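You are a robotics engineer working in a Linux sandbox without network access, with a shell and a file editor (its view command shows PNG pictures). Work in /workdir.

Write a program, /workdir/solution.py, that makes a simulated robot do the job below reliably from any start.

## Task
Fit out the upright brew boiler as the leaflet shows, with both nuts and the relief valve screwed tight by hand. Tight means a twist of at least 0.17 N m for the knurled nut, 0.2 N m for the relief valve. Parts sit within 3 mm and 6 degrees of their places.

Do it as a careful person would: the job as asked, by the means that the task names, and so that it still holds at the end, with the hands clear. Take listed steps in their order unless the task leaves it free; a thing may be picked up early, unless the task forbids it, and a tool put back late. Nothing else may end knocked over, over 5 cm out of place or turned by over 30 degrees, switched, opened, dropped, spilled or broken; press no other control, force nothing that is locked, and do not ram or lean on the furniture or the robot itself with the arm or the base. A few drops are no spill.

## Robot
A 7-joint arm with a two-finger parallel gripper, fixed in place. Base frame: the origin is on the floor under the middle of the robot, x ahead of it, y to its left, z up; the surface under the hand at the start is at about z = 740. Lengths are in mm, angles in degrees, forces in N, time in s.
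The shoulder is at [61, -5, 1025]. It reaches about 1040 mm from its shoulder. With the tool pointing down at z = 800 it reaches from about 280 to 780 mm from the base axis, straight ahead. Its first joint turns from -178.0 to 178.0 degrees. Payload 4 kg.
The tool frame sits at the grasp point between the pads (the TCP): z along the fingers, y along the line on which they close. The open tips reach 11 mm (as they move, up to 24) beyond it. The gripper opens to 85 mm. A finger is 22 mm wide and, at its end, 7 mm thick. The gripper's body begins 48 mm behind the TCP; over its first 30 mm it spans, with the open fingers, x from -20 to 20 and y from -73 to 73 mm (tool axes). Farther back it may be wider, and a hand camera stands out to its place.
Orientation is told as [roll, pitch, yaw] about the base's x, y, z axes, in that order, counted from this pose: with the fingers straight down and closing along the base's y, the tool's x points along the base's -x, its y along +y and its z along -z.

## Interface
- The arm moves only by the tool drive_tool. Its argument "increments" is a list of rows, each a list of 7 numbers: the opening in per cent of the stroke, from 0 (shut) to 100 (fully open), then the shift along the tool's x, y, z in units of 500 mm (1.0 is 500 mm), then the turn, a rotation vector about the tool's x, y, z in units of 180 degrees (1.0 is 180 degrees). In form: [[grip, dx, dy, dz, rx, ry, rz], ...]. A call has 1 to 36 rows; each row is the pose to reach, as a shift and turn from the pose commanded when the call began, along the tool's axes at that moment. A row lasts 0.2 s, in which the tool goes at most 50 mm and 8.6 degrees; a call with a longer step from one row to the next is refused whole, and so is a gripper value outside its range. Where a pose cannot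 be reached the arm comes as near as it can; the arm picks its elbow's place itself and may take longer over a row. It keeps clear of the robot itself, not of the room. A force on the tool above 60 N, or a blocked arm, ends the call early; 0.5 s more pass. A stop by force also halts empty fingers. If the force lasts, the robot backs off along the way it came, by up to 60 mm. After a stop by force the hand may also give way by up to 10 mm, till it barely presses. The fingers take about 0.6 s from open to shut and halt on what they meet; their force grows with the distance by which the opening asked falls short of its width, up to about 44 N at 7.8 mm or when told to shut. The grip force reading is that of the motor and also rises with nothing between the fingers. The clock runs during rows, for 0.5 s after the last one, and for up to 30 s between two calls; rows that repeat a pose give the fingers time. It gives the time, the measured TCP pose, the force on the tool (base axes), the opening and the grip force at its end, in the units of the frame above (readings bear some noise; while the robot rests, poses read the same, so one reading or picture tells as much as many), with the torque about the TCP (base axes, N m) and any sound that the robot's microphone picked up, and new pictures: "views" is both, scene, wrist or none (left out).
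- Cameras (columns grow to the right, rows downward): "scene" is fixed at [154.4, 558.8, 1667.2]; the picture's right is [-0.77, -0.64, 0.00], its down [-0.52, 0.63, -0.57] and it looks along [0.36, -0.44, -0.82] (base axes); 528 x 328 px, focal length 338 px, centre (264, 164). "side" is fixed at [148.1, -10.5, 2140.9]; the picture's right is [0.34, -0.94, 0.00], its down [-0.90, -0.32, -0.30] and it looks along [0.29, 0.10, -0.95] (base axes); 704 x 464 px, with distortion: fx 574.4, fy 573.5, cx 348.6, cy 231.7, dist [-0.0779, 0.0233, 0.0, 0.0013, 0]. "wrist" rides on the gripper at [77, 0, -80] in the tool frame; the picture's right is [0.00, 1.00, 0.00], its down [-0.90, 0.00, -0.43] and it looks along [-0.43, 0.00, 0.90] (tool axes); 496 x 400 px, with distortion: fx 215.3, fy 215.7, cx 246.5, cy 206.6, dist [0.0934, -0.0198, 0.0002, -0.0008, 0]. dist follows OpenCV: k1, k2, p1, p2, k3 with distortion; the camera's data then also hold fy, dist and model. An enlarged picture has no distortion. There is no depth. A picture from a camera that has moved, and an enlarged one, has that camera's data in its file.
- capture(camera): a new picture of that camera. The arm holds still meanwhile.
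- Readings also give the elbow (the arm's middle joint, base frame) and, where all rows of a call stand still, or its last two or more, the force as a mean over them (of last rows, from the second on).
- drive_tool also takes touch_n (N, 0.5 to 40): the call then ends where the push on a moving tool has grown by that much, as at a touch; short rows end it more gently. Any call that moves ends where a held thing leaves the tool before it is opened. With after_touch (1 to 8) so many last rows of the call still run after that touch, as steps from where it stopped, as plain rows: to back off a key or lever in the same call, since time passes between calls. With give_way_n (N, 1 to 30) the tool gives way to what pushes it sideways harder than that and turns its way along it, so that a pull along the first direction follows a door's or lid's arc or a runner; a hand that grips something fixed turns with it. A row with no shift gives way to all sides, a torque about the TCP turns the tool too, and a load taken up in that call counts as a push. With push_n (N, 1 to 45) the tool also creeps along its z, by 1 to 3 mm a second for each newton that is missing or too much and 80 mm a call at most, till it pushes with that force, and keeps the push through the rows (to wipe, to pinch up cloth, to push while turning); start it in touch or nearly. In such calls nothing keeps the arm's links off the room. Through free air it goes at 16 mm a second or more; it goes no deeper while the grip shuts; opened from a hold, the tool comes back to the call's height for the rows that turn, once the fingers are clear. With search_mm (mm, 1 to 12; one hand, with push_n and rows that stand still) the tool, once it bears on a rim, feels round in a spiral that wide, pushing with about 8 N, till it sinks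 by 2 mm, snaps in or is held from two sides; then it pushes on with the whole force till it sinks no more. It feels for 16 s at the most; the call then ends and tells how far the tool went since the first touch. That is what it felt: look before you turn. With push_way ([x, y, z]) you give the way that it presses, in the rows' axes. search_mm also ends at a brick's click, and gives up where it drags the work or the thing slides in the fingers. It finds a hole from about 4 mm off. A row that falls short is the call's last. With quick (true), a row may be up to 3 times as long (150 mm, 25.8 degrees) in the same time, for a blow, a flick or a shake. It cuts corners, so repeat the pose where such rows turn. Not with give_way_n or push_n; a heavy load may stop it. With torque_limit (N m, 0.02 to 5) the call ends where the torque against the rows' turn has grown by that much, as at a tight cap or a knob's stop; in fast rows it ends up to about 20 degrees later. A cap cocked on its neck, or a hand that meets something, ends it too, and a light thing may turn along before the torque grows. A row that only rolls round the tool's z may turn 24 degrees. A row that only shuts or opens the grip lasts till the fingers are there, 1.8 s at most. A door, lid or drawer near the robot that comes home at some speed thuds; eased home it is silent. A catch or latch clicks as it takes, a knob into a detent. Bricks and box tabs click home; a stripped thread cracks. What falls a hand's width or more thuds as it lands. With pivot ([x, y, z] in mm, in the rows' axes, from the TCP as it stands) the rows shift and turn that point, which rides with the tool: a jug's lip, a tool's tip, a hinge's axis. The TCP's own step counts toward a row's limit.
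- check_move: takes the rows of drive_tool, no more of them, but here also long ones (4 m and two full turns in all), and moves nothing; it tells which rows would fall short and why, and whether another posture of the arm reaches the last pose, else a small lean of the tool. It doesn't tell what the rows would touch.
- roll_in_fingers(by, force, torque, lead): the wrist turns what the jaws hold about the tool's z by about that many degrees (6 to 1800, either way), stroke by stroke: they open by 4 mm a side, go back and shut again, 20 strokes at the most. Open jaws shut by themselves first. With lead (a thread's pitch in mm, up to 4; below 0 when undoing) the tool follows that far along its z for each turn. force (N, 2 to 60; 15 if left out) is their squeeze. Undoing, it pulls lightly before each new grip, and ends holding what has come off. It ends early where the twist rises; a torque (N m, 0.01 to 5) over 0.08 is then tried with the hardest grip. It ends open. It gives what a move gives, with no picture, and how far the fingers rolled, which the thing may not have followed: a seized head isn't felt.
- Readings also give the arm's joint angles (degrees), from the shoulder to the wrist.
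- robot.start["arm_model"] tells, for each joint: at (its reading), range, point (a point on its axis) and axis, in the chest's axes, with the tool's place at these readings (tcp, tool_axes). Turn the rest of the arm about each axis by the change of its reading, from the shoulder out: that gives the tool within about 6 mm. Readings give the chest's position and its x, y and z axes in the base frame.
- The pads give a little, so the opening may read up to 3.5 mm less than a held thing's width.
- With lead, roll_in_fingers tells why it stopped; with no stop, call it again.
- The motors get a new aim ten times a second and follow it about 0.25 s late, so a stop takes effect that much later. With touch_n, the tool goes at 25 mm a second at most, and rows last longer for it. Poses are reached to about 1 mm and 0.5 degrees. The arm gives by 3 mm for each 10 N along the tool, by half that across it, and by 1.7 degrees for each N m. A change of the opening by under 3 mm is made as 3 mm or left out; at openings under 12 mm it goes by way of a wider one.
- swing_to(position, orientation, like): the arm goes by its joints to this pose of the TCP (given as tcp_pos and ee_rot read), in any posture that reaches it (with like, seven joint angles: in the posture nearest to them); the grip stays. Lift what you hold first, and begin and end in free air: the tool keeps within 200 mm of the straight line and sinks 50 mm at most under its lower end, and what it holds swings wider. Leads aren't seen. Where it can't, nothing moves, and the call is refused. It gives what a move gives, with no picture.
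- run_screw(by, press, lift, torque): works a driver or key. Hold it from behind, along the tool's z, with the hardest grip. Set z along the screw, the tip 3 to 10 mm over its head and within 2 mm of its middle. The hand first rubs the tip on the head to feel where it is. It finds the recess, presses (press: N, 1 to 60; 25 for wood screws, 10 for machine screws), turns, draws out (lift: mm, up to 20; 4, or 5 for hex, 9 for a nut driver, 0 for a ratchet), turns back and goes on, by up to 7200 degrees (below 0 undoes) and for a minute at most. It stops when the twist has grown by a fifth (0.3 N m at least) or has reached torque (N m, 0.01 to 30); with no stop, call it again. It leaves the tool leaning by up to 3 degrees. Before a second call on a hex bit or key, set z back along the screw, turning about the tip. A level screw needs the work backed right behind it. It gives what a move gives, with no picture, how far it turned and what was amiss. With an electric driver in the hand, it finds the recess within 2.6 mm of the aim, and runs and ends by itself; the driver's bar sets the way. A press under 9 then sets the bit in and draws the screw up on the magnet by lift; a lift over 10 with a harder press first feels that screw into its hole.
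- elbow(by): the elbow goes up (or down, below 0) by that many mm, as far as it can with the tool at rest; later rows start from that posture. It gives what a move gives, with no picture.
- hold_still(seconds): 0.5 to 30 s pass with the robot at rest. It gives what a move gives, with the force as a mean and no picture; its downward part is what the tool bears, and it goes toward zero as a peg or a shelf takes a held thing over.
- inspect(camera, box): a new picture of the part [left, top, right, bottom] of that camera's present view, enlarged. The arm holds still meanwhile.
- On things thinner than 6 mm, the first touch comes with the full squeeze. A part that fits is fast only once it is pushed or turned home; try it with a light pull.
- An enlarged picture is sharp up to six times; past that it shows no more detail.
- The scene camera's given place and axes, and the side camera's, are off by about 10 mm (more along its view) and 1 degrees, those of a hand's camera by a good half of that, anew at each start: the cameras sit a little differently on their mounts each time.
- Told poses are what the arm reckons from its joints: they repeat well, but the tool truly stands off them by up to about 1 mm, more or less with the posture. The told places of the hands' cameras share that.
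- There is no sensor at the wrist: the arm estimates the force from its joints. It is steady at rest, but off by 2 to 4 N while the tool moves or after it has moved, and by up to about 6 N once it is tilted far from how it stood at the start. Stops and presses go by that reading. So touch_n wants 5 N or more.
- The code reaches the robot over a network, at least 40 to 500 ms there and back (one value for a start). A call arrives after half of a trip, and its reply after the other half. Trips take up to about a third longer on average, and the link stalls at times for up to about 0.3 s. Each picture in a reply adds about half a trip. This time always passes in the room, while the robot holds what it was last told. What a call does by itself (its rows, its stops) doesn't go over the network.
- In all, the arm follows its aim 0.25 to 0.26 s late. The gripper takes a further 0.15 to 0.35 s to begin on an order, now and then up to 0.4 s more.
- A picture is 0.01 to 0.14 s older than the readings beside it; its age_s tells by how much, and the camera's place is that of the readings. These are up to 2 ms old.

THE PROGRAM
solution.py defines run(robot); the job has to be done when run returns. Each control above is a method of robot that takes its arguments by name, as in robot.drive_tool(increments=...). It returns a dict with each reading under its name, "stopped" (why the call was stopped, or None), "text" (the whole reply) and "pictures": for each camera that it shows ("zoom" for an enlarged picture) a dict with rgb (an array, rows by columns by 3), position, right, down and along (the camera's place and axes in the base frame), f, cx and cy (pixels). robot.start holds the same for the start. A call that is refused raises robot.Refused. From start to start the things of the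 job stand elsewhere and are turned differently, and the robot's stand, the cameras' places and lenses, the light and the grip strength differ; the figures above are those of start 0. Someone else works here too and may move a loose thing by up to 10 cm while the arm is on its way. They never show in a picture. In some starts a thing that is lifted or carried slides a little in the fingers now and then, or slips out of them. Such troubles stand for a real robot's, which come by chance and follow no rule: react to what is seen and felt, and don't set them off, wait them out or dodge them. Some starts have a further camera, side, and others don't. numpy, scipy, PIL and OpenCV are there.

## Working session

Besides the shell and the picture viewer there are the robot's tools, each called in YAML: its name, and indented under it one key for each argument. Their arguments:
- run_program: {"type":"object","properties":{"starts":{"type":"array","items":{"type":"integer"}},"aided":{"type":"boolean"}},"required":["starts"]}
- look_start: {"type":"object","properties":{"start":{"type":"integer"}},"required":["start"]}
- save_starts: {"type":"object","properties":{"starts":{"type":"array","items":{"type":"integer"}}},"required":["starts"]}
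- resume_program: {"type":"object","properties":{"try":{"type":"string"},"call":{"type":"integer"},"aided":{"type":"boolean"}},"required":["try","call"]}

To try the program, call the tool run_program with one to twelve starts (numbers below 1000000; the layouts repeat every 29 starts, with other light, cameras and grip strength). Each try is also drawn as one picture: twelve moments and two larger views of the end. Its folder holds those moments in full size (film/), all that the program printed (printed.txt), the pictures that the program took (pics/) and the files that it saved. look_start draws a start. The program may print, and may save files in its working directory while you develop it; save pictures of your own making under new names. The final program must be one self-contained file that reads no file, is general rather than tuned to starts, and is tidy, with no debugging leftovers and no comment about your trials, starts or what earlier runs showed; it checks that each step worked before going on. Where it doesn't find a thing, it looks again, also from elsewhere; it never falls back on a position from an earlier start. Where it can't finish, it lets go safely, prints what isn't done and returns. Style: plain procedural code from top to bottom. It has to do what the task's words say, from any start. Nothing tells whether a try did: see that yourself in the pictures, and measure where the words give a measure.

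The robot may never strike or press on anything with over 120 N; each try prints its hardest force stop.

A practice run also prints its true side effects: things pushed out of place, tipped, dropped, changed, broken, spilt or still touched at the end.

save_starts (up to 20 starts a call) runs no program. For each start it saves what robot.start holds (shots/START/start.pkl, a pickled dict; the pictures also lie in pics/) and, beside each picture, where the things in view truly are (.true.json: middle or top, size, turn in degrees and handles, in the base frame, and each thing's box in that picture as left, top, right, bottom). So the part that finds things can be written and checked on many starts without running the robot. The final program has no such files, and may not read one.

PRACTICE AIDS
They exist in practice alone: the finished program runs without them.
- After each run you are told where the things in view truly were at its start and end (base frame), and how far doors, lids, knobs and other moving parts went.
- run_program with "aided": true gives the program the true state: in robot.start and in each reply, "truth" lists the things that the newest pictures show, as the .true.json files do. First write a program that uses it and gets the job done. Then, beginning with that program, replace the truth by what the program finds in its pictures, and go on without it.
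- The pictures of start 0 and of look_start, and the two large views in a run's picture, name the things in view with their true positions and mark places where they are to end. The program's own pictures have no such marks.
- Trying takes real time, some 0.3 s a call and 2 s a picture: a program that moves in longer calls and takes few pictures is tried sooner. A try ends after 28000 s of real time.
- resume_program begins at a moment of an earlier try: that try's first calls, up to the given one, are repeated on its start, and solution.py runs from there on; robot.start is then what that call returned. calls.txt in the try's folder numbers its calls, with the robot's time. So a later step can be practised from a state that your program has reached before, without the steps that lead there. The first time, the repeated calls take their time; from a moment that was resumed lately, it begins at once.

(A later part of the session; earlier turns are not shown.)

```bash
cd /workdir && wc -l src/*.py && cat src/1_shapes.py src/2_arm.py
```

```text
  263 src/1_shapes.py
  264 src/2_arm.py
  280 src/3_camera.py
  292 src/4_survey.py
  501 src/5_handling.py
 1600 total
"""Fit out the brew boiler: gasket, heating element, two nuts, probe, washer and relief valve.

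Everything is found with the hand's camera. Each thing is modelled as a stack of prisms; its colour gives a
rough pose and its edges an exact one. The same models keep the hand clear of the things on the bench.
Poses are 4 x 4 matrices in the base frame, lengths are in mm and angles in degrees.
"""
from contextlib import suppress
from itertools import product
from types import SimpleNamespace

import cv2
import numpy as np
from numpy.linalg import inv, norm
from scipy.spatial.transform import Rotation

state = SimpleNamespace()


class Trouble(Exception):
    """A step did not go as planned."""


# ---------------------------------------------------------------- poses

def frame(shift=(0, 0, 0), turn=(0, 0, 0)):
    pose = np.eye(4)
    pose[:3, :3], pose[:3, 3] = cv2.Rodrigues(np.radians(turn))[0], shift
    return pose


def up(height):
    return frame((0, 0, height))


def spin(angle):
    return frame(turn=(0, 0, angle))


def lean(angle):
    return frame(turn=(0, angle, 0))


def place(pose, points):
    """Points of a pose's own frame (or of a stack of poses) in the outer frame."""
    return np.asarray(points, float) @ np.swapaxes(pose[..., :3, :3], -1, -2) + (
        pose[:3, 3] if pose.ndim == 2 else pose[:, None, :3, 3])


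def nudge(pose, step, about=(0, 0, 0)):
    """The pose shifted by step[:3] and turned by step[3:] about its own point, both along the outer axes."""
    pivot = place(pose, about)
    return frame(pivot + step[:3], step[3:6]) @ frame(-pivot) @ pose


def turn_of(pose):
    return Rotation.from_matrix(pose[:3, :3]).as_rotvec(degrees=True)


def yaw_of(pose):
    return np.degrees(np.arctan2(pose[1, 0] - pose[0, 1], pose[0, 0] + pose[1, 1]))


def tilt_of(pose):
    return np.degrees(np.arccos(np.clip(pose[2, 2], -1, 1)))


def wrap(angle, period=360):
    return (angle + period / 2) % period - period / 2


DOWN = lean(180)
TABLE = 740.0


# ---------------------------------------------------------------- shapes

def circle(radius, x=0, y=0, corners=32):
    angles = np.arange(corners) * 2 * np.pi / corners
    return np.c_[x + radius * np.cos(angles), y + radius * np.sin(angles)]


def rectangle(x0, x1, y0, y1):
    return np.array([[x0, y0], [x1, y0], [x1, y1], [x0, y1]], float)


def lozenge(middle, end, reach, x=0):
    """The flange's outline: the hull of a large circle and two small ones at y = +-reach."""
    a = np.arcsin((middle - end) / reach)
    flank, tip = np.linspace(-a, a, 5), np.linspace(a, np.pi - a, 9)
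    half = np.r_[middle * np.c_[np.cos(flank), np.sin(flank)], end * np.c_[np.cos(tip), np.sin(tip)] + (0, reach)]
    return np.r_[half, -half] + (x, 0)


def prism(outline, low, high, edges="top foot side", colour=None, bore=0):
    """A convex upright prism. "edges" names those that show in pictures; a "hole" is only its two rims."""
    along = np.roll(outline, -1, 0) - outline
    sides = np.c_[along[:, 1], -along[:, 0], np.zeros(len(along))] / norm(along, axis=1)[:, None]
    middle = np.r_[outline.mean(0), (low + high) / 2]
    return SimpleNamespace(
        outline=outline, low=low, high=high, edges=edges, colour=colour, bore=bore, middle=middle,
        radius=np.hypot(norm(outline - middle[:2], axis=1).max(), (high - low) / 2),
        normals=np.r_[sides, [[0, 0, 1], [0, 0, -1]]], offsets=np.r_[(sides[:, :2] * outline).sum(1), high, -low])


def edge_samples(solid, step):
    """Rows of point, direction, the two faces' normals and whether the edge shows off the silhouette."""
    lines, count = [], len(solid.outline)
    for i, corner in enumerate(solid.outline):
        following, side = solid.outline[(i + 1) % count], solid.normals[i]
        for name, z, cap in (("top", solid.high, solid.normals[-2]), ("foot", solid.low, solid.normals[-1])):
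            if solid.edges == "hole" or name in solid.edges:
                lines.append((np.r_[corner, z], np.r_[following, z], cap, cap if solid.edges == "hole" else side, 1))
        if "side" in solid.edges:
            lines.append((np.r_[corner, solid.low], np.r_[corner, solid.high], side, solid.normals[:count][i - 1],
                          count <= 6))
    rows = []
    for start, end, one, other, crease in lines:
        n = max(1, round(norm(end - start) / step))
        rows += [np.r_[start + (end - start) * (k + 0.5) / n, (end - start) / norm(end - start), one, other, crease]
                 for k in range(n)]
    return rows


def skin_samples(solid, inset=1.0):
    """Points just under a prism's surface: in any picture they fall on the thing."""
    ring = solid.outline[::max(1, len(solid.outline) // 10)] - solid.middle[:2]
    radii = norm(ring, axis=1)[:, None]
    rings = [ring * (1 - inset / radii)] + ([ring / radii * (solid.bore + inset)] if solid.bore else [])
    half = max(0.0, (solid.high - solid.low) / 2 - inset)
    levels = np.linspace(-half, half, 1 + int(np.ceil(half / 10))) if half > 1 else [0]
    return [np.r_[point, z] + solid.middle for ring in rings for point in ring for z in levels]


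def shape(solids, step=1.5, marks=(), **facts):
    """A model made of prisms. "marks" are further (points, colour) that tell it from other things."""
    bodies = [solid for solid in solids if solid.edges != "hole"]
    marks = [(skin_samples(solid), solid.colour) for solid in bodies if solid.colour] + list(marks)
    palette = sorted({colour for _, colour in marks})
    corners = np.array([np.r_[point, z] for solid in bodies for point in solid.outline[::1 + len(solid.outline) // 16]
                        for z in (solid.low, solid.high)])
    middle = (corners.min(0) + corners.max(0)) / 2
    return SimpleNamespace(
        solids=solids, bodies=bodies, corners=corners, middle=middle, radius=norm(corners - middle, axis=1).max(),
        edges=np.array([row for solid in solids for row in edge_samples(solid, step)]), palette=palette,
        skin=np.array([point for points, _ in marks for point in points]).reshape(-1, 3),
        colours=[palette.index(colour) for points, colour in marks for _ in points], **facts)


def raised(outline, height):
    return np.c_[outline, np.full(len(outline), height)]


# The boiler's frame is on the bench under its middle, with x toward the valve's nipple.
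PORT_X, STUD_Y, NIPPLE_X = -22.1, 36.0, 40.9
FLANGE_TOP, STUD_TOP, BOSS_TOP, NIPPLE_TOP = 126.0, 153.0, 127.0, 141.5
BOILER = shape([
    prism(rectangle(-84.5, 84.5, -69.5, 69.5), 0, 3.5, "top"),
    prism(circle(65.07, corners=48), 3.5, 117.7, "top"),
    prism(circle(63), 110, 120, ""),
    prism(lozenge(26.72, 12.75, 35.2, PORT_X), 120, FLANGE_TOP, "top"),
    prism(circle(20.17, PORT_X), 120, FLANGE_TOP, "hole"),
    prism(circle(2.8, PORT_X, STUD_Y, 16), FLANGE_TOP, 151.6, "top side"),
    prism(circle(2.8, PORT_X, -STUD_Y, 16), FLANGE_TOP, 151.6, "top side"),
    prism(circle(13.6, NIPPLE_X, corners=6), 120, BOSS_TOP, "top", "brass"),
    prism(circle(5.15, NIPPLE_X, corners=24), BOSS_TOP, 141, "top", "brass")], 2.0,
    marks=[(raised(circle(60, corners=16), 118), "steel"), (raised(rectangle(-78, 78, -63, 63), 3), "steel"),
           (raised(circle(73, corners=16), 118), "bench"), (raised(rectangle(-92, 92, -62, 62), 0), "bench"),
           (raised(rectangle(-77, 77, -77, 77), 0), "bench")])

# A part's frame is at the middle of its lowest face when fitted. It looks the same after a turn of "period", and
# upside down if "reversible". It may rest at any of its "tilts", and counts as level below "level".
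GASKET = shape([
    prism(lozenge(27, 12.4, 36), 0.4, 2.5, "top foot", "green", bore=19.5),
    prism(circle(18.7), 0.4, 2.5, "hole"),
    prism(circle(3.4, 0, STUD_Y, 16), 0.4, 2.5, "hole"),
    prism(circle(3.4, 0, -STUD_Y, 16), 0.4, 2.5, "hole")],
    colour="green", anchor=(0, 0, 1), period=180, reversible=True, tilts=(0, 20), level=7)
ELEMENT = shape([
    prism(circle(15, corners=20), 0, 70, "", "copper"),
    prism(circle(12, corners=12), 70, 86, ""),
    prism(lozenge(26.9, 12.5, 35.9), 86.2, 94.8, "top foot", "brass"),
    prism(circle(4.4, corners=16), 94.7, 94.8, "hole"),
    prism(circle(4.3, 0, STUD_Y, 16), 86.2, 94.8, "hole"),
    prism(circle(4.3, 0, -STUD_Y, 16), 86.2, 94.8, "hole"),
    prism(circle(4.5, 18, 0, 16), 94.8, 100.5),
    prism(circle(4.5, -18, 0, 16), 94.8, 100.5),
    prism(rectangle(17.5, 18.5, -3, 3), 100.5, 108, ""),
    prism(rectangle(-18.5, -17.5, -3, 3), 100.5, 108, "")], 2.0,
    colour="brass", anchor=(0, 0, 91), period=180, reversible=False, tilts=(0, 60, 83, 105, 165), level=3)
NUT = shape([
    prism(circle(12), 0, 12, colour="brass"),
    prism(circle(3.45, corners=16), 0, 12, "hole")], 1.0,
    colour="brass", anchor=(0, 0, 6), period=0, reversible=True, tilts=(0, 30, 90, 60), level=8)
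PROBE = shape([
    prism(circle(2.8, corners=12), 0, 44, "side"),
    prism(circle(7.9, corners=6), 44, 50, "top foot side", "brass"),
    prism(circle(6.93, corners=16), 50, 69.6, "top side", "blue")], 1.0,
    colour="blue", anchor=(0, 0, 60), period=60, reversible=False, tilts=(0, 60, 88), level=3)
WASHER = shape([
    prism(circle(12), 0.5, 1.7, "top foot", "copper", bore=7),
    prism(circle(6.9), 0.5, 1.7, "hole")], 1.0,
    colour="copper", anchor=(0, 0, 1), period=0, reversible=True, tilts=(0, 25), level=10)
VALVE = shape([
    prism(circle(14.5, corners=6), 0, 19.8, colour="brass"),
    prism(circle(11.5), 19.8, 43.9, "top side", "brass"),
    prism(circle(8.6, corners=24), 43.9, 49.7, "top side", "red")], 1.0,
    colour="brass", anchor=(0, 0, 21), period=60, reversible=False, tilts=(0, 75, 93, 110, 180), level=5)

PARTS = {"gasket": GASKET, "heating element": ELEMENT, "first nut": NUT, "second nut": NUT, "thermostat probe": PROBE,
         "copper washer": WASHER, "relief valve": VALVE}

# A kitting board carries either a tube and the probe's holder, or the ribs for the gasket and the washer.
SLAB = [prism(rectangle(-85, 85, -95, 95), 3, 7.3, "top foot"), prism(rectangle(-85, 85, -95, 95), 0, 8, "")]
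HOLDERS = [prism(circle(23, 35, 29.5), 8, 100, "top side"), prism(circle(19, 35, 29.5), 8, 100, "hole"),
           prism(circle(9, -50, 44.5, 16), 8, 56, "side")]
RIBS = [prism(rectangle(*sides), 8, 16, "top")
        for sides in ((-49, -41, -2, 89), (-59, -31, 18, 24), (-59, -31, 63, 69), (20, 60, 33, 47))]
BOARD = shape(SLAB, 5.0)
BOARD_KINDS = [(shape(SLAB + extras, 5.0), shape(extras, 2.0)) for extras in (HOLDERS, RIBS)]

# The leaflet's own frame lies in its face: x along its lower edge, y up the slope.
LEAFLET = shape([prism(rectangle(-210, 210, 0, 323), -3, 0, "top")], 12.0)
LEAFLET_SLOPE = frame(turn=(55, 0, 0))


def flipped(model, pose):
    """A part's pose, turned upside down in its place."""
    return pose @ frame(model.middle) @ DOWN @ frame(-model.middle)


def distance(things, points, radii=0.0, limit=40.0):
    """The least clearance of balls from the things, given as (shape, pose); at most "limit"."""
    radii = np.broadcast_to(radii, len(points))
    least = limit
    for model, pose in things:
        local = place(inv(pose), points)
        for solid in model.bodies:
            near = norm(local - solid.middle, axis=1) - radii < solid.radius + least
            if near.any():
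                outside = local[near] @ solid.normals.T - solid.offsets
                side, cap = outside[:, :-2].max(1), outside[:, -2:].max(1)
                gaps = np.where((side > 0) & (cap > 0), np.hypot(side, cap), np.maximum(side, cap))
                least = min(least, (gaps - radii[near]).min())
    return least


def hidden(things, points, eye):
    """Which points the things hide from an eye."""
    covered = np.zeros(len(points), bool)
    for model, pose in things:
        local, local_eye = place(inv(pose), points), place(inv(pose), eye)
        ways = (local - local_eye) / norm(local - local_eye, axis=1)[:, None]
        for solid in model.bodies:
            toward = solid.middle - local_eye
            near = ~covered & (toward @ toward - (ways @ toward) ** 2 < solid.radius ** 2)
            if near.any():
                room = solid.offsets[:, None] - 0.2 - solid.normals @ local[near].T
                rate = solid.normals @ (local_eye - local[near]).T
                where = room / np.where(abs(rate) < 1e-9, 1e-9, rate)
                covered[near] = np.where(rate <= -1e-9, where, 0).max(0) < np.where(rate > -1e-9, where, 1).min(0)
    return covered


# ---------------------------------------------------------------- the hand and the arm

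SHOULDER = np.array([60.0, 0.0, 1025.0])
UPPER_ARM, FOREARM, HAND = 420.8, 314.4, 309.5
NEAREST, FARTHEST = 258.0, 725.0
STROKE, PAD = 85.0, 6.7


def tip_reach(gap):
    """How far the finger tips reach beyond the TCP at an opening."""
    return float(np.interp(gap, (0, 14.5, 25.1, 38.3, 55.1, 68.3, 85.1), (24.1, 24.2, 23.8, 22.6, 20, 16.9, 11)))


def pad_points(gap):
    tip = tip_reach(gap)
    return np.array([(x, side * y, tip - back) for side in (-1, 1) for y in (gap / 2, gap / 2 + PAD)
                     for x in np.linspace(-11, 11, 7) for back in (0, 3, 7, 12, 18, 25, 32, 38)])


def hand_balls(gap):
    """Centres and radii of balls that cover the hand, its camera and the wrist, in the tool's frame."""
    tip, half = tip_reach(gap), gap / 2
    balls = [(*point, 0) for point in pad_points(gap)]
    for side in (-1, 1):
        balls += [(x, side * (half + out), tip - back, radius) for x in (-4, 4)
                  for out, back, radius in ((8.5, 13, 4.5), (9.5, 20, 5.5), (11, 28, 7), (13, 37, 9))]
        balls += [(x, side * y, z, 13) for x in (-8, 8) for y, z in (
            (half + 18, tip - 50), (half / 2 + 34, tip / 2 - 52), (half / 3 + 46, -68), (half / 2 + 16, -50), (15, -62),
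            (38, -70), (45, -88))]
    balls += [(0, 0, -95, 40), (0, 0, -125, 42), (87, 0, -98, 30), (55, 0, -115, 22)]
    balls += [(58, y, -170, 28) for y in (-28, 0, 28)] + [(0, 0, z, 49) for z in range(-160, -320, -30)]
    balls = np.array(balls, float)
    return balls[:, :3], balls[:, 3]


def fingers(gap):
    """The fingers as a thing that hides parts from the camera."""
    tip, half = tip_reach(gap), gap / 2
    return SimpleNamespace(bodies=[
        prism(rectangle(-x, x, *sorted((side * (half - 0.6), side * (half + out)))), -90, tip - back)
        for side in (-1, 1) for x, out, back in ((12, 8, 0), (10, 16, 8), (16, 45, 34))]
        + [prism(rectangle(-22, 22, -50, 50), -90, -46)])


def pads(gap):
    """The pads' faces toward the camera, as a model in the tool's frame."""
    end = tip_reach(gap) - 2.9
    return shape([prism(rectangle(10.99, 11, *sorted((side * (gap / 2 + 1.45), side * (gap / 2 + 6.65)))), end - 33.9, end)
                  for side in (-1, 1)], 0.3)


def forearm_frame(wrist):
    """With the elbow up: the elbow's place and axes there, z toward the wrist and y level."""
    reach = norm(wrist - SHOULDER)
    rise = np.degrees(np.arcsin((wrist - SHOULDER)[2] / reach))
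    drop = np.degrees(np.arccos(np.clip((FOREARM ** 2 + reach ** 2 - UPPER_ARM ** 2) / (2 * FOREARM * reach), -1, 1)))
    return frame(wrist, (0, 0, heading(wrist))) @ lean(90 - rise + drop) @ up(-FOREARM)


def posture(pose):
    """The arm at a tool pose: reach, elbow, wrist and the last three joint angles."""
    wrist = pose[:3, 3] - HAND * pose[:3, 2]
    forearm = forearm_frame(wrist)
    local = forearm[:3, :3].T @ pose[:3, :3]
    swivel, bend, roll = np.degrees([np.arctan2(local[1, 2], local[0, 2]), np.arccos(np.clip(local[2, 2], -1, 1)),
                                     np.arctan2(local[2, 1], local[2, 0])])
    return SimpleNamespace(reach=norm(wrist - SHOULDER), elbow=forearm[:3, 3], wrist=wrist, swivel=swivel, bend=bend,
                           roll=roll)


def pose_at(wrist, swivel, bend, roll):
    return forearm_frame(wrist) @ up(FOREARM) @ spin(swivel) @ lean(bend) @ spin(180 - roll) @ up(HAND)


def strain(pose):
    """How near the arm is to its limits at a tool pose: 0 at ease, infinite where it should not go."""
    arm = posture(pose)
    shares = np.array([(arm.reach - 690) / (FARTHEST - 690), (300 - arm.reach) / (300 - NEAREST),
                       (abs(arm.swivel) - 70) / 45, (30 - arm.bend) / 21, (arm.bend - 98) / 14,
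                       (abs(arm.roll) - 130) / 32])
    return np.inf if shares.max() > 1.001 else (np.maximum(shares, 0) ** 2).sum()


def surroundings(*without):
    """The things on the bench as (shape, pose), but for those named."""
    return [thing for name, thing in state.things.items() if name not in without]


def clearance(pose, gap, things, limit=40.0):
    """How far the hand and the forearm are from the bench and the things at a tool pose."""
    centres, radii = hand_balls(gap)
    arm = posture(pose)
    points = np.r_[place(pose, centres), np.linspace(arm.wrist, arm.elbow, 7)]
    radii = np.r_[radii, np.full(7, 52.0)]
    return distance(things, points, radii, min(limit, (points[:, 2] - radii).min() - TABLE))


def load_clearance(pose, things):
    """The same for the held part."""
    if not state.held:
        return np.inf
    model, grip = state.held
    points = place(pose @ grip, np.r_[model.corners, model.skin, model.edges[::8, :3]])
    return distance(things, points, 0, points[:, 2].min() - TABLE)


def tool():
    """The measured tool pose."""
    pose = frame(state.reading["tcp_pos"])
    pose[:3, :3] = Rotation.from_euler("xyz", state.reading["ee_rot"], degrees=True).as_matrix()
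    return pose @ DOWN


def drive(poses, opening=None, **limits):
    """Go through tool poses, a row each. True if a limit that was asked for ended the move."""
    state.opening = state.opening if opening is None else float(np.clip(opening, 0, STROKE))
    for first in range(0, len(poses), 36):
        steps = [inv(tool()) @ pose for pose in poses[first:first + 36]]
        rows = [[100 * state.opening / STROKE, *(step[:3, 3] / 500).tolist(), *(turn_of(step) / 180).tolist()]
                for step in steps]
        try:
            state.reading = state.robot.drive_tool(increments=rows, **limits)
        except state.robot.Refused as refusal:
            raise Trouble(f"a move was refused: {refusal}") from None
        stopped = state.reading["stopped"]
        if state.held and state.reading["finger_gap"] < max(state.width - 2.4, (state.width + state.opening) / 2):
            state.held = None
            raise Trouble("the part left the fingers")
        if stopped and limits and "asked" in stopped:
            return True
        if stopped or "out of reach" in state.reading["text"]:
            raise Trouble(stopped or "a pose was out of reach")
    return False


def grip(opening):
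    drive([tool()], opening)


def between(start, goal, step, turn=7.5):
    """Poses on the straight way from one to the other."""
    change = inv(start) @ goal
    count = max(1, int(np.ceil(max(norm(change[:3, 3]) / step, norm(turn_of(change)) / turn))))
    return [start @ frame(change[:3, 3] * k / count, turn_of(change) * k / count) for k in range(1, count + 1)]


def glide(goal, step=20.0, **limits):
    return drive(between(tool(), goal, step), **limits)


def settle(goal):
    """Come to rest at a pose, as near as the arm can."""
    for _ in range(3):
        if norm(tool()[:3, 3] - goal[:3, 3]) < 0.8 and norm(turn_of(inv(tool()) @ goal)) < 0.7:
            break
        drive(between(tool(), goal, 15) + [goal])


def heading(point):
    """The direction from the shoulder to a point."""
    return np.degrees(np.arctan2(point[1] - SHOULDER[1], point[0] - SHOULDER[0]))


def within_reach(pose):
    """The pose, moved level toward or away from the robot as far as the arm needs."""
    wrist = pose[:3, 3] - HAND * pose[:3, 2] - SHOULDER
    level = norm(wrist[:2])
    bounds = np.sqrt(np.maximum(np.array([NEAREST, FARTHEST]) ** 2 - wrist[2] ** 2, 1))
    return frame(np.r_[wrist[:2] * (np.clip(level, *bounds) / level - 1), 0]) @ pose


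def leaned_to_reach(pose, pivot, most):
    """The pose, leaned about a point toward the robot by the few degrees that the arm may need."""
    axis = place(spin(heading(pivot)), (0, -1, 0))
    for angle in np.arange(0, most + 0.1, 0.25):
        leaned = frame(pivot, angle * axis) @ frame(-pivot) @ pose
        if norm(leaned[:3, 3] - HAND * leaned[:3, 2] - SHOULDER) <= FARTHEST:
            break
    return leaned


def carry_over(start, goal):
    """Poses from start to goal on which the wrist goes straight and its joints turn evenly."""
    first, last = [np.r_[arm.wrist, arm.swivel, arm.bend, arm.roll] for arm in (posture(start), posture(goal))]

    def poses(count):
        return [within_reach(pose_at(row[:3], *row[3:])) for row in np.linspace(first, last, count + 1)]

    coarse = poses(12)
    steps = [inv(one) @ other for one, other in zip(coarse, coarse[1:])]
    return poses(int(np.ceil(12 * max(max(norm(step[:3, 3]) / 38, norm(turn_of(step)) / 7.4, 0.01) for step in steps))))[1:]


def followable(path):
    """Whether the wrist's joints stay in range along a path, without a flip."""
    angles = np.array([(arm.swivel, arm.bend, arm.roll) for arm in map(posture, path)])
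    return (abs(angles) <= np.maximum((140, 114, 168), abs(angles[0]) + 3)).all() and abs(np.diff(angles, axis=0)).max() < 35


def rise(height):
    drive([within_reach(pose) for pose in between(tool(), up(height) @ tool(), 12)])


def draw_back(length):
    drive([within_reach(pose) for pose in between(tool(), tool() @ up(-length), 15)])


def route(goal, margin, end_margin):
    """The lowest way to a tool pose (back, up, across, down) that stays clear of everything, or None.

    Toward its ends the margin shrinks, to what room there is and at least to "end_margin".
    """
    start, things, gap = tool(), surroundings(), state.reading["finger_gap"]

    def room(pose):
        return min(clearance(pose, gap, things, margin), load_clearance(pose, things))

    ends = [(pose[:3, 3], min(room(pose) - 2, end_margin)) for pose in (start, goal)]
    for back, height in product((0, 40, 80), [0, *np.arange(min(start[2, 3], goal[2, 3]) + 30, 1130, 30)]):
        out = start @ up(-back)
        tops = [within_reach(up(max(0, height - pose[2, 3])) @ pose) for pose in (out, goal)]
        path = between(start, out, 30) + between(out, tops[0], 30) + carry_over(*tops) + between(tops[1], goal, 30)
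        path = [within_reach(pose) for pose in path[:-1]] + [goal]
        path = [pose for pose, last in zip(path, [start] + path) if not np.allclose(pose, last, atol=1e-3)] or [goal]
        if followable([start] + path) and all(
                room(pose) >= min([margin] + [least + margin * norm(pose[:3, 3] - end) / 110 for end, least in ends])
                for last, row in zip([start] + path, path) for pose in between(last, row, 20, 8.5)):
            return [pose for last, row in zip([start] + path, path) for pose in between(last, row, 45, 8.2)]
    return None


def lift_elbow():
    """Bring the elbow back up if it has sunk to a side, as it does when the hand turns."""
    if norm(state.reading["elbow"] - posture(tool()).elbow) > 90:
        with suppress(state.robot.Refused):
            state.reading = state.robot.elbow(by=300)


def travel(goal):
    """Take the hand to a pose on a clear way, with the elbow up."""
    lift_elbow()
    path = route(goal, 22, 22) or route(goal, 10, 10) or route(goal, 10, 2)
    if path is None:
        raise Trouble("no clear way for the hand")
    drive(path + [goal])
    lift_elbow()


def unwind():
    """Swing high over the bench into the posture, elbow up, that all planning assumes."""
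    for (x, y), yaw in product(((450, 100), (420, -60), (400, 250), (500, 0)), (-90, -50, -130, 90, 180)):
        goal = frame((x, y, 1080), (0, 0, yaw)) @ DOWN
        arm = posture(goal)
        like = [heading((x, y)), 20, 0, 80, 0, arm.bend, arm.roll]
        try:
            state.reading = state.robot.swing_to(position=[x, y, 1080], orientation=[0, 0, yaw],
                                                 like=[float(angle) for angle in like])
        except state.robot.Refused:
            continue
        joints = state.reading["joint angles"]
        if joints[1] > 0 and abs(joints[2]) < 60 and abs(joints[4]) < 60:
            return
```

```bash
cd /workdir && cat src/5_handling.py
```

```text
# ---------------------------------------------------------------- the job, part by part

def hold(height, width, depths, leans, turns=None, squeeze=STROKE, corner=0):
    """Where the pads take a part: how high, across what width, how far the tips pass, at what leans and turns.

    Tips that do not pass it pinch a flat part off what it lies on; "corner" shifts it to their lower corner.
    """
    return SimpleNamespace(height=height, width=width, depths=depths, leans=leans, turns=turns or ALL_ROUND,
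                           squeeze=squeeze, corner=corner)


def step(holds, seat, heights, turning=(), parent="boiler", thread=None):
    """How a part goes in.

    Its seat is given in its parent's frame. Of the three heights over that seat, it is lowered from the first,
    it is safely on or in below the second, and the fingers need room down to the third.
    "holds" put it in, those under "turning" only stand it up. A screwed part has a "thread".
    """
    entry, caught, slack = heights
    return SimpleNamespace(holds=holds, seat=seat, entry=entry, caught=caught, slack=slack, turning=turning,
                           parent=parent, thread=thread)


ATTEMPTS = 8
WEAK_GRIP = 30
SMALL_LEANS = (0, 6, -6, 12, -12, 18, -18)
ACROSS = {90: 0, 270: 0, 70: 0.8, 110: 0.8, 250: 0.8, 290: 0.8}
ALL_ROUND = dict.fromkeys(range(0, 360, 15), 0)
PINCH_LEANS = (20, -20, 15, -15)
GASKET_HOLDS = [hold(1.4, 54, (3.4, 2), SMALL_LEANS, ACROSS, 3), hold(1.4, 54, (0,), (0,), ACROSS, 3),
                hold(1.4, 54, (0,), PINCH_LEANS, ACROSS, 3, corner=10)]
WASHER_HOLDS = [hold(1.1, 24, (3.1, 2), SMALL_LEANS, squeeze=3), hold(1.1, 24, (0,), PINCH_LEANS, squeeze=3, corner=10)]
NUT_HOLDS = [hold(6, 24, (4, 2), SMALL_LEANS + (28, -28))]
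NUT_TURNING = [hold(6, 24, (4, 8), (45, -45)), hold(6, 24, (2,), (135, -135, 125, -125), corner=6)]
ELEMENT_TURNING = [hold(height, 32.5, (11, 7), (-50, -62, -75, -90, -105, 75, 90, 105)) for height in (52, 40)]
PROBE_HOLDS = [hold(60, 13.8, (8, 4), SMALL_LEANS + (-45,)), hold(62, 13.8, (4, 2), (-60, -68, -76, -90))]
PROBE_TURNING = [hold(60, 13.8, (4, 2), (75, 90, 105, -105))]
VALVE_TURNING = [hold(35, 23, (8, 5, 3.5), (-45, -60, -75, -90, -105, 60, 75, 90, 105))]

# Where a screwed part is turned: the height of the tips over its seat and its width, on its round and its hexagon.
NUT_THREAD = SimpleNamespace(torque=0.17, round=(5, 24), hexagon=None)
VALVE_THREAD = SimpleNamespace(torque=0.2, round=(36, 23), hexagon=(12, 29))

STEPS = {
    "gasket": step(GASKET_HOLDS, (PORT_X, 0, FLANGE_TOP), (33, 16, 4.5)),
    "heating element": step([hold(90.5, 54, (7, 4, 1), SMALL_LEANS, ACROSS)], (PORT_X, 0, 43.2), (92, 7, 5),
                            ELEMENT_TURNING),
    "first nut": step(NUT_HOLDS, (PORT_X, STUD_Y, 138), (20, 10, 9), NUT_TURNING, thread=NUT_THREAD),
    "second nut": step(NUT_HOLDS, (PORT_X, -STUD_Y, 138), (20, 10, 9), NUT_TURNING, thread=NUT_THREAD),
    "thermostat probe": step(PROBE_HOLDS, (0, 0, 50.5), (50, 6, 3), PROBE_TURNING, "heating element"),
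    "copper washer": step(WASHER_HOLDS, (NIPPLE_X, 0, 127.7), (20, 10, 4.5)),
    "relief valve": step([hold(35, 23, (10, 7), SMALL_LEANS)], (NIPPLE_X, 0, 129), (18, 9.5, 9), VALVE_TURNING,
                         thread=VALVE_THREAD)}


def seats(name):
    """The poses in which a part is fitted."""
    seat = state.things[STEPS[name].parent][1] @ frame(STEPS[name].seat)
    return [seat @ spin(turn) for turn in range(0, 360, PARTS[name].period or 15)]


def at_seat(name, pose, seat):
    """Whether a part at a pose sits within the leaflet's measures of a seat."""
    anchor, change = PARTS[name].anchor, inv(seat) @ pose
    return (norm(place(change, anchor) - anchor) < 2.5 and tilt_of(change) < 5
            and (PARTS[name].period != 180 or abs(wrap(yaw_of(change), 180)) < 5))


def note_fitted(name, seat):
    state.fitted[name] = inv(state.things["boiler"][1]) @ seat
    state.things[name] = PARTS[name], seat


# ---------------------------------------------------------------- choosing a grasp

def cheapest(options, extra):
    """Of (cost, option) pairs, the option that costs least with its extra cost, and that sum."""
    best, least = None, np.inf
    for cost, option in sorted(options, key=lambda entry: entry[0]):
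        if cost >= least:
            break
        total = cost + extra(option)
        if total < least:
            best, least = option, total
    return best, least


def crowding(goal, gaps, things):
    """What it costs to bring the hand to a pose along its fingers: 0 with room to spare, infinite without any."""
    tips = min(clearance(goal, gap, things, 2) for gap in gaps)
    if tips < 0.2:
        return np.inf
    sides = min(clearance(goal @ up(-back), max(gaps), things, 7) for back in (6, 20, 45))
    return np.inf if sides < 1.5 else 3 * max(0, 1.4 - tips) + 0.4 * (7 - sides)


def best_target(name, grasp, width, targets, entry, slack):
    """Which of the targets suits a part in a given grasp best (its index), and at what cost."""
    options = []
    for k, target in enumerate(targets):
        goal = up(slack) @ target @ inv(grasp)
        cost = strain(goal)
        if np.isfinite(cost):
            hover = up(entry - slack) @ goal
            options.append((cost + strain(leaned_to_reach(hover, goal[:3, 3], 6) if entry > 40 else hover), k))
    return cheapest(options, lambda k: crowding(up(slack) @ targets[k] @ inv(grasp), (width + 7,), surroundings(name)))


def parking_spots(name):
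    """Bare spots of the bench that are easy to reach and have room for a part."""
    room = cv2.distanceTransform(np.pad(state.bare, 1).astype(np.uint8), cv2.DIST_L2, 3)[1:-1, 1:-1] * CELL
    for other, where in surroundings(name):
        if other.radius < 80:
            room = np.minimum(room, norm(GROUND - place(where, other.middle), axis=-1) - other.radius)
    merit = (np.minimum(room, 100) - 0.1 * abs(norm(GROUND[..., :2] - SHOULDER[:2], axis=-1) - 480)
             - 1000 * (room < PARTS[name].radius + 12))
    spots = []
    while len(spots) < 7 and merit.max() > -500:
        spots.append(GROUND.reshape(-1, 3)[merit.argmax()])
        merit = merit - 1000 * (norm(GROUND - spots[-1], axis=-1) < 90)
    return spots


def parking_slack(name):
    """From how high a part may be let down onto the bench: a flat one cannot fall over."""
    return 7 if PARTS[name].reversible else 1


def parked(model, spots, attitude=spin):
    """Poses of a part on spots of the bench, in an attitude that is a function of a free turn."""
    targets = []
    for spot, turn in product(spots, range(0, 360, 30)):
        turned = spin(heading(spot)) @ attitude(turn)
        middle, lowest = place(turned, model.middle), place(turned, model.corners)[:, 2].min()
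        targets.append(frame((*(spot - middle)[:2], TABLE - lowest)) @ turned)
    return targets


def best_grasp(name, pose, things, parking=None):
    """The best way to take a part from among the things, to fit it or else to park it in one of some poses.

    A kind of grasp that has been used on the part before costs more, so that a new attempt tries another.
    """
    job, options = STEPS[name], []
    if parking is None:
        holds, aim = job.holds, (seats(name), job.entry, job.slack)
    else:
        holds, aim = [*job.holds, *job.turning], (parking, 25, parking_slack(name))
    for where in holds:
        for turn, tilt, depth in product(where.turns, where.leans, where.depths):
            goal = pose @ up(where.height) @ spin(turn) @ DOWN @ lean(tilt)
            goal = goal @ frame((np.sign(goal[2, 0]) * where.corner, 0, depth - tip_reach(where.width)))
            slant, kind = tilt_of(goal @ DOWN), (name, where.height, tilt)
            if slant < 60:
                cost = (strain(goal) + strain(within_reach(up(35) @ goal)) + abs(tilt) / 25 + slant / 60
                        + (where.depths.index(depth) / 2 if depth else 4) + where.turns[turn]
                        + norm(turn_of(inv(tool()) @ goal)) / 300 + 0.6 * state.grasps.count(kind))
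                for spare in (12, 7) if depth else (7,):
                    plan = SimpleNamespace(goal=goal, hold=where, spare=spare, flat=not depth, kind=kind, parking=parking)
                    options.append((cost + (spare < 12), plan))

    def extra(plan):
        width = plan.hold.width
        if clearance(plan.goal, width + 2, [(PARTS[name], pose)], 1) < 0.1:
            return np.inf
        cost = crowding(plan.goal, (width, width + plan.spare), things)
        if np.isinf(cost):
            return cost
        return cost + best_target(name, inv(plan.goal) @ pose, width, *aim)[1]

    return cheapest(options, extra)[0]


def plan_grasp(name):
    """A grasp in which a part can be fitted; else one to stand it up, or to lay it down better; or else None.

    The probe cannot stand. Where there is no room otherwise, the fingers may brush other loose parts aside.
    """
    (model, pose), spots = state.things[name], parking_spots(name)
    upright = None if model is PROBE else parked(model, spots)

    def lying(turn):
        return lean(model.tilts[2]) @ spin(turn)

    for brushed in ([name], set(PARTS) - set(state.fitted)):
        things = surroundings(*brushed)
        plan = best_grasp(name, pose, things) or (upright and best_grasp(name, pose, things, upright))
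        if not plan and STEPS[name].turning:
            good = [spot for spot in spots if best_grasp(name, parked(model, [spot], lying)[0], things, upright)]
            plan = best_grasp(name, pose, things, parked(model, good, lying))
        if plan:
            return plan
    return None


# ---------------------------------------------------------------- taking a part

def look_at_part(name):
    """Measure a part's pose from close by, with the hand turned as it is likely to take it.

    A part that looks the same on both sides keeps the side up that it is known to have.
    """
    (model, pose), plan = state.things[name], plan_grasp(name)
    middle = place(pose, model.middle)
    pictures = two_pictures(middle, model.radius, plan.goal if plan else spin(heading(middle) + 180) @ DOWN)
    explain(pictures, surroundings(name), [(model, pose)])
    seen, sure = locate(model, [place(pose, model.anchor)], pictures, surroundings(name), pose)
    if sure < 0.3:
        raise Trouble(f"the {name} is no longer where it was")
    state.things[name] = model, flipped(model, seen) if model.reversible and seen[:3, 2] @ pose[:3, 2] < 0 else seen


def pick(name, plan):
    """Close the fingers on a part and lift it clear. For one that lies flat, the tips first feel for the bench."""
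    model, pose = state.things[name]
    width = plan.hold.width
    state.grasps.append(plan.kind)
    grip(width + plan.spare)
    travel(within_reach(plan.goal @ up(-model.radius / 2 - 20)))
    settle(plan.goal @ up(-18))
    if glide(plan.goal @ up(7 * plan.flat), 2 if plan.flat else 4, touch_n=8):
        if norm((tool() - plan.goal)[:3, 3]) > 3.5:
            raise Trouble(f"the fingers met something on the way to the {name}")
        glide(up(-1 if plan.flat else 0.5) @ tool())
    grasp = inv(tool()) @ pose
    grip(width - plan.hold.squeeze)
    if abs(state.reading["finger_gap"] - width + 0.2) > 2:
        raise Trouble(f"the fingers did not close on the {name}")
    state.held, state.width, state.parking = (model, grasp), state.reading["finger_gap"], plan.parking
    del state.things[name]
    rise(55 if model is PROBE else 35)


def look_at_held():
    """Measure how the held part sits in the fingers, where it may have slid or turned. False if it is not seen."""
    model, grasp = state.held
    anchor = place(tool() @ grasp, model.anchor)
    picture = snap_at(anchor, min(model.radius, 50) + 14)
    picture.hand, hand, trials = picture.hand[:1], picture.tool, []
    views, between_pads = views_of(model, anchor, [sort_colours(picture)]), (0, 0, tip_reach(state.width) - 6)
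    changes = [*product((0, 3, 5, 7, 10), (0, 9, -9, 20, -20), [0]), *product((0, 3, 6), [0], (5, -5, 10, -10))]
    for slide, swing, twist in changes:
        step = np.r_[0, 0, -slide, swing * hand[:3, 1]]
        guess = nudge(hand @ grasp, step, place(inv(grasp), between_pads)) @ spin(twist)
        pose, support = fit(model, guess, views, (1, 1, 0.7, 0.3, 0.3, 1), round(2 + 1.2 * zoom_at(picture, anchor)))
        sure = cover(model, pose[None], views, True)[0] * (0.3 + 0.7 * support)
        trials.append((sure - 0.08 * (slide != 0) - 0.08 * (swing != 0) - 0.04 * (twist != 0), pose))
    sure, pose = max(trials, key=lambda trial: trial[0])
    if sure > 0.2:
        state.held = model, inv(hand) @ pose
    return sure > 0.2


def let_go(name, spare):
    """Open the fingers, and draw them back from the part."""
    (model, grasp), state.held = state.held, None
    state.things[name] = model, tool() @ grasp
    grip(state.width + 8)
    if spare > 8:
        grip(state.width + spare)
    draw_back(22 + spare)


def park(name, poses=None):
    """Set the held part down on the bench: in one of some poses (or upright) if that can be done, else anyhow."""
    look_at_held()
    model, spots = PARTS[name], parking_spots(name)
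    choices = [(poses or parked(model, spots), parking_slack(name))]
    for hand, slack in ((tool(), 4), (DOWN, 7)):
        hanging = frame(turn=turn_of(hand @ state.held[1]))
        choices.append((parked(model, spots, lambda turn: spin(turn) @ hanging), slack))
    for targets, slack in choices:
        k, _ = best_target(name, state.held[1], state.width, targets, 25, slack)
        if k is not None:
            break
    else:
        raise Trouble(f"there is no place to set the {name} down")
    travel(up(20) @ targets[k] @ inv(state.held[1]))
    look_at_held()
    goal = targets[k] @ inv(state.held[1])
    settle(up(8) @ goal)
    if not glide(up(-12) @ goal, 2, touch_n=6) or tool()[2, 3] > goal[2, 3] + slack + 4:
        raise Trouble(f"the {name} did not come to stand")
    let_go(name, 24)


def take(name):
    """Get a part into the fingers in a way in which it can be fitted, unless it sits in its place already."""
    for _ in range(6):
        if state.held and state.parking is None:
            return
        if state.held:
            park(name, state.parking)
        if name not in state.things:
            survey(name)
        look_at_part(name)
        for seat in seats(name):
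            if at_seat(name, state.things[name][1], seat):
                note_fitted(name, seat)
                return
        plan = plan_grasp(name)
        if plan is None:
            raise Trouble(f"the {name} cannot be grasped as it lies")
        pick(name, plan)
    raise Trouble(f"the {name} would not stand up")


# ---------------------------------------------------------------- fitting a part

def look_at_boiler(name, turned):
    """Measure the boiler, and the part that the named one goes into, from straight above."""
    top = place(state.things["boiler"][1], (0, 0, FLANGE_TOP))
    goal = turned.copy()
    goal[:3, 3] = top + (0, 0, 215) - turned[:3, :3] @ state.camera[:3, 3]
    while min(clearance(goal, state.opening, surroundings()), load_clearance(goal, surroundings())) < 24:
        goal = up(10) @ goal
    travel(within_reach(goal))
    pictures = [snap_at(top, 78)]
    if not track_boiler(pictures, 10):
        raise Trouble("the boiler is no longer where it was")
    parent = STEPS[name].parent
    if parent != "boiler":
        pose, _ = fit(*state.things[parent], pictures, (2, 2, 0.01, 0.01, 0.01, 2), 5, surroundings(parent, "boiler"))
        state.things[parent] = PARTS[parent], pose


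def put_in(name):
    """Lower the held part until it bears on its seat, and let it go there. If it catches, look and try again.

    A nut bears on the start of its thread. If it slides past that, it is upside down and has to be turned over.
    """
    job = STEPS[name]
    for aside in ((0, 0), (0, 0), (1.2, 0), (-1.2, 0), (0, 1.2), (0, -1.2)):
        k, _ = best_target(name, state.held[1], state.width, seats(name), job.entry, job.slack)
        if k is None:
            break
        look_at_boiler(name, seats(name)[k] @ inv(state.held[1]))
        if not look_at_held():
            break
        seated = seats(name)[k] @ inv(state.held[1])
        seated = frame(place(spin(yaw_of(seated @ DOWN)), (*aside, 0))) @ seated
        heights = np.linspace(job.entry, -7, min(37, round(job.entry / 2.4) + 4))
        way = [leaned_to_reach(up(height) @ seated, seated[:3, 3], 6) for height in heights]
        travel(way[0])
        settle(way[0])
        height = (tool() - seated)[2, 3] if drive(way[1:], touch_n=6) else np.inf
        upside_down = PARTS[name] is NUT and height < 2.5
        if height < job.caught and not upside_down:
            let_go(name, 8)
            note_fitted(name, seats(name)[k])
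            return
        drive([pose for pose in way[::-3] if pose[2, 3] > tool()[2, 3]] + [way[0]])
        if upside_down:
            state.held, state.parking = (NUT, flipped(NUT, state.held[1])), []
            raise Trouble(f"the {name} is upside down")
    state.parking = []
    raise Trouble(f"the {name} would not go in")


def screw(torque):
    """Roll what is between the fingers clockwise, for a minute or up to a torque, and turn the open hand back.

    Return how far the fingers rolled, and whether the torque was reached.
    """
    start, joint = tool(), state.reading["joint angles"][6]
    try:
        reply = state.reading = state.robot.roll_in_fingers(by=1080, force=15, torque=torque, lead=1)
    except state.robot.Refused as refusal:
        raise Trouble(f"the turn was refused: {refusal}") from None
    wound = joint - reply["joint angles"][6]
    wound += wrap(yaw_of(inv(start) @ tool()) - wound)
    drive([tool() @ spin(-angle) for angle in np.linspace(0, wound, 2 + int(abs(wound) / 20))[1:]], reply["finger_gap"])
    if reply["stopped"] and "asked" not in reply["stopped"]:
        raise Trouble(reply["stopped"])
    return reply["fingers rolled"], bool(reply["stopped"])


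def turning_pose(name, height, width):
    """The tool's pose for turning a screwed part, with the tips at a height over its seat."""
    tips = seats(name)[0][:3, 3] + (0, 0, height)
    pose = frame(tips, (0, 0, heading(tips) + 270)) @ DOWN @ up(-tip_reach(width))
    return leaned_to_reach(pose, tips + (0, 0, 4), 10)


def nip(name, height, width):
    """Give a tight part a last turn with the hardest grip, in which the fingers slip. Return that grip's force."""
    grip(width + 9)
    settle(turning_pose(name, height, width))
    grip(0)
    force = state.reading["gripper_force"]
    drive([tool() @ spin(angle) for angle in range(8, 65, 8)])
    grip(width + 9)
    return force


def tighten(name):
    """Screw a part down until, taken afresh, it stands more than the torque that it needs and hardly turns.

    The margin over that torque shrinks from one go to the next, for the fingers may slip before it.
    The hand eases off at such a stop, so nips follow: on a hexagon too, if there is one and the grip is weak.
    """
    thread = STEPS[name].thread
    start, width = turning_pose(name, *thread.round), thread.round[1]
    grip(width + 9)
    travel(within_reach(start @ up(-25)))
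    for margin in (0.06, 0.06, 0.06, 0.035, 0.035, 0.02, 0.01):
        settle(start)
        grip(width - 3)
        if abs(state.reading["finger_gap"] - width) > 2:
            del state.fitted[name]
            raise Trouble(f"the {name} is not on its thread")
        rolled, tight = screw(thread.torque + margin)
        if tight and rolled < 90:
            break
    else:
        raise Trouble(f"the {name} does not get tight")
    weak = nip(name, *thread.round) < WEAK_GRIP
    nip(name, *(thread.hexagon if weak and thread.hexagon else thread.round))
    settle(start)
    draw_back(30)


def check(name):
    """See that a part sits in its place, by its edges and its colours."""
    model, seat = state.things[name]
    outward = heading(seat[:3, 3]) + 180
    turned = spin(outward + np.clip(wrap(yaw_of(tool() @ DOWN) - outward), -100, 100)) @ DOWN
    pictures = two_pictures(place(seat, model.anchor), min(model.radius, 50), turned)
    pose, support = fit(model, seat, pictures, (3, 3, 3, 3, 3, 6), 12, surroundings(name))
    looks = [look_up(picture, np.any([picture.masks[colour] for colour in model.palette], axis=0),
                     place(pose, model.skin)) for picture in pictures]
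    coloured = np.concatenate([values[shown] for values, shown in looks] + [[0]]).mean()
    if support < 0.48 or coloured < 0.5 or not at_seat(name, pose, seat):
        if not STEPS[name].thread:
            del state.fitted[name]
        raise Trouble(f"the {name} is not seen in its place")


# ---------------------------------------------------------------- the whole job

def recover():
    """Get the hand clear after a mishap, and the arm back into its usual posture."""
    with suppress(Trouble):
        if not state.held:
            grip(state.reading["finger_gap"] + 10)
        rise(100 if state.held else 60)
    joints = state.reading["joint angles"]
    if abs(joints[2]) > 90 or joints[5] < 0 or abs(joints[6] - np.clip(posture(tool()).roll, -120, 120)) > 50:
        with suppress(Trouble):
            rise(max(0, 1000 - tool()[2, 3]))
        unwind()


def install(name):
    """Do one step of the leaflet, looking at everything anew after each mishap. True if it is seen to be done."""
    for attempt in range(ATTEMPTS):
        try:
            if attempt:
                recover()
                survey(name)
            if name not in state.fitted:
                take(name)
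            if state.held:
                put_in(name)
            if STEPS[name].thread:
                tighten(name)
            check(name)
            return True
        except Trouble as trouble:
            print(f"Trouble with the {name}: {trouble}.")
    return False


def leave(name):
    """Set down what the hand still holds, and get it clear of everything."""
    for _ in range(3):
        try:
            recover()
            if state.held:
                park(name)
            return
        except Trouble as trouble:
            print(f"Trouble in clearing the hand: {trouble}.")
    if state.held:
        glide(up(TABLE - tool()[2, 3]) @ tool(), 4, touch_n=8)
        let_go(name, 24)


def run(robot):
    vars(state).update(robot=robot, reading=robot.start, calibrated=False, cast=None, opening=STROKE, held=None,
                       width=0, parking=None, things={}, fitted={}, grasps=[])
    unwind()
    note_camera()
    undone = list(STEPS)
    for name in STEPS:
        if install(name):
            undone.remove(name)
        elif name not in state.fitted:
            break
    leave(name)
    print(f"Not done: {', '.join(undone)}." if undone else "The boiler is fitted out.")
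```

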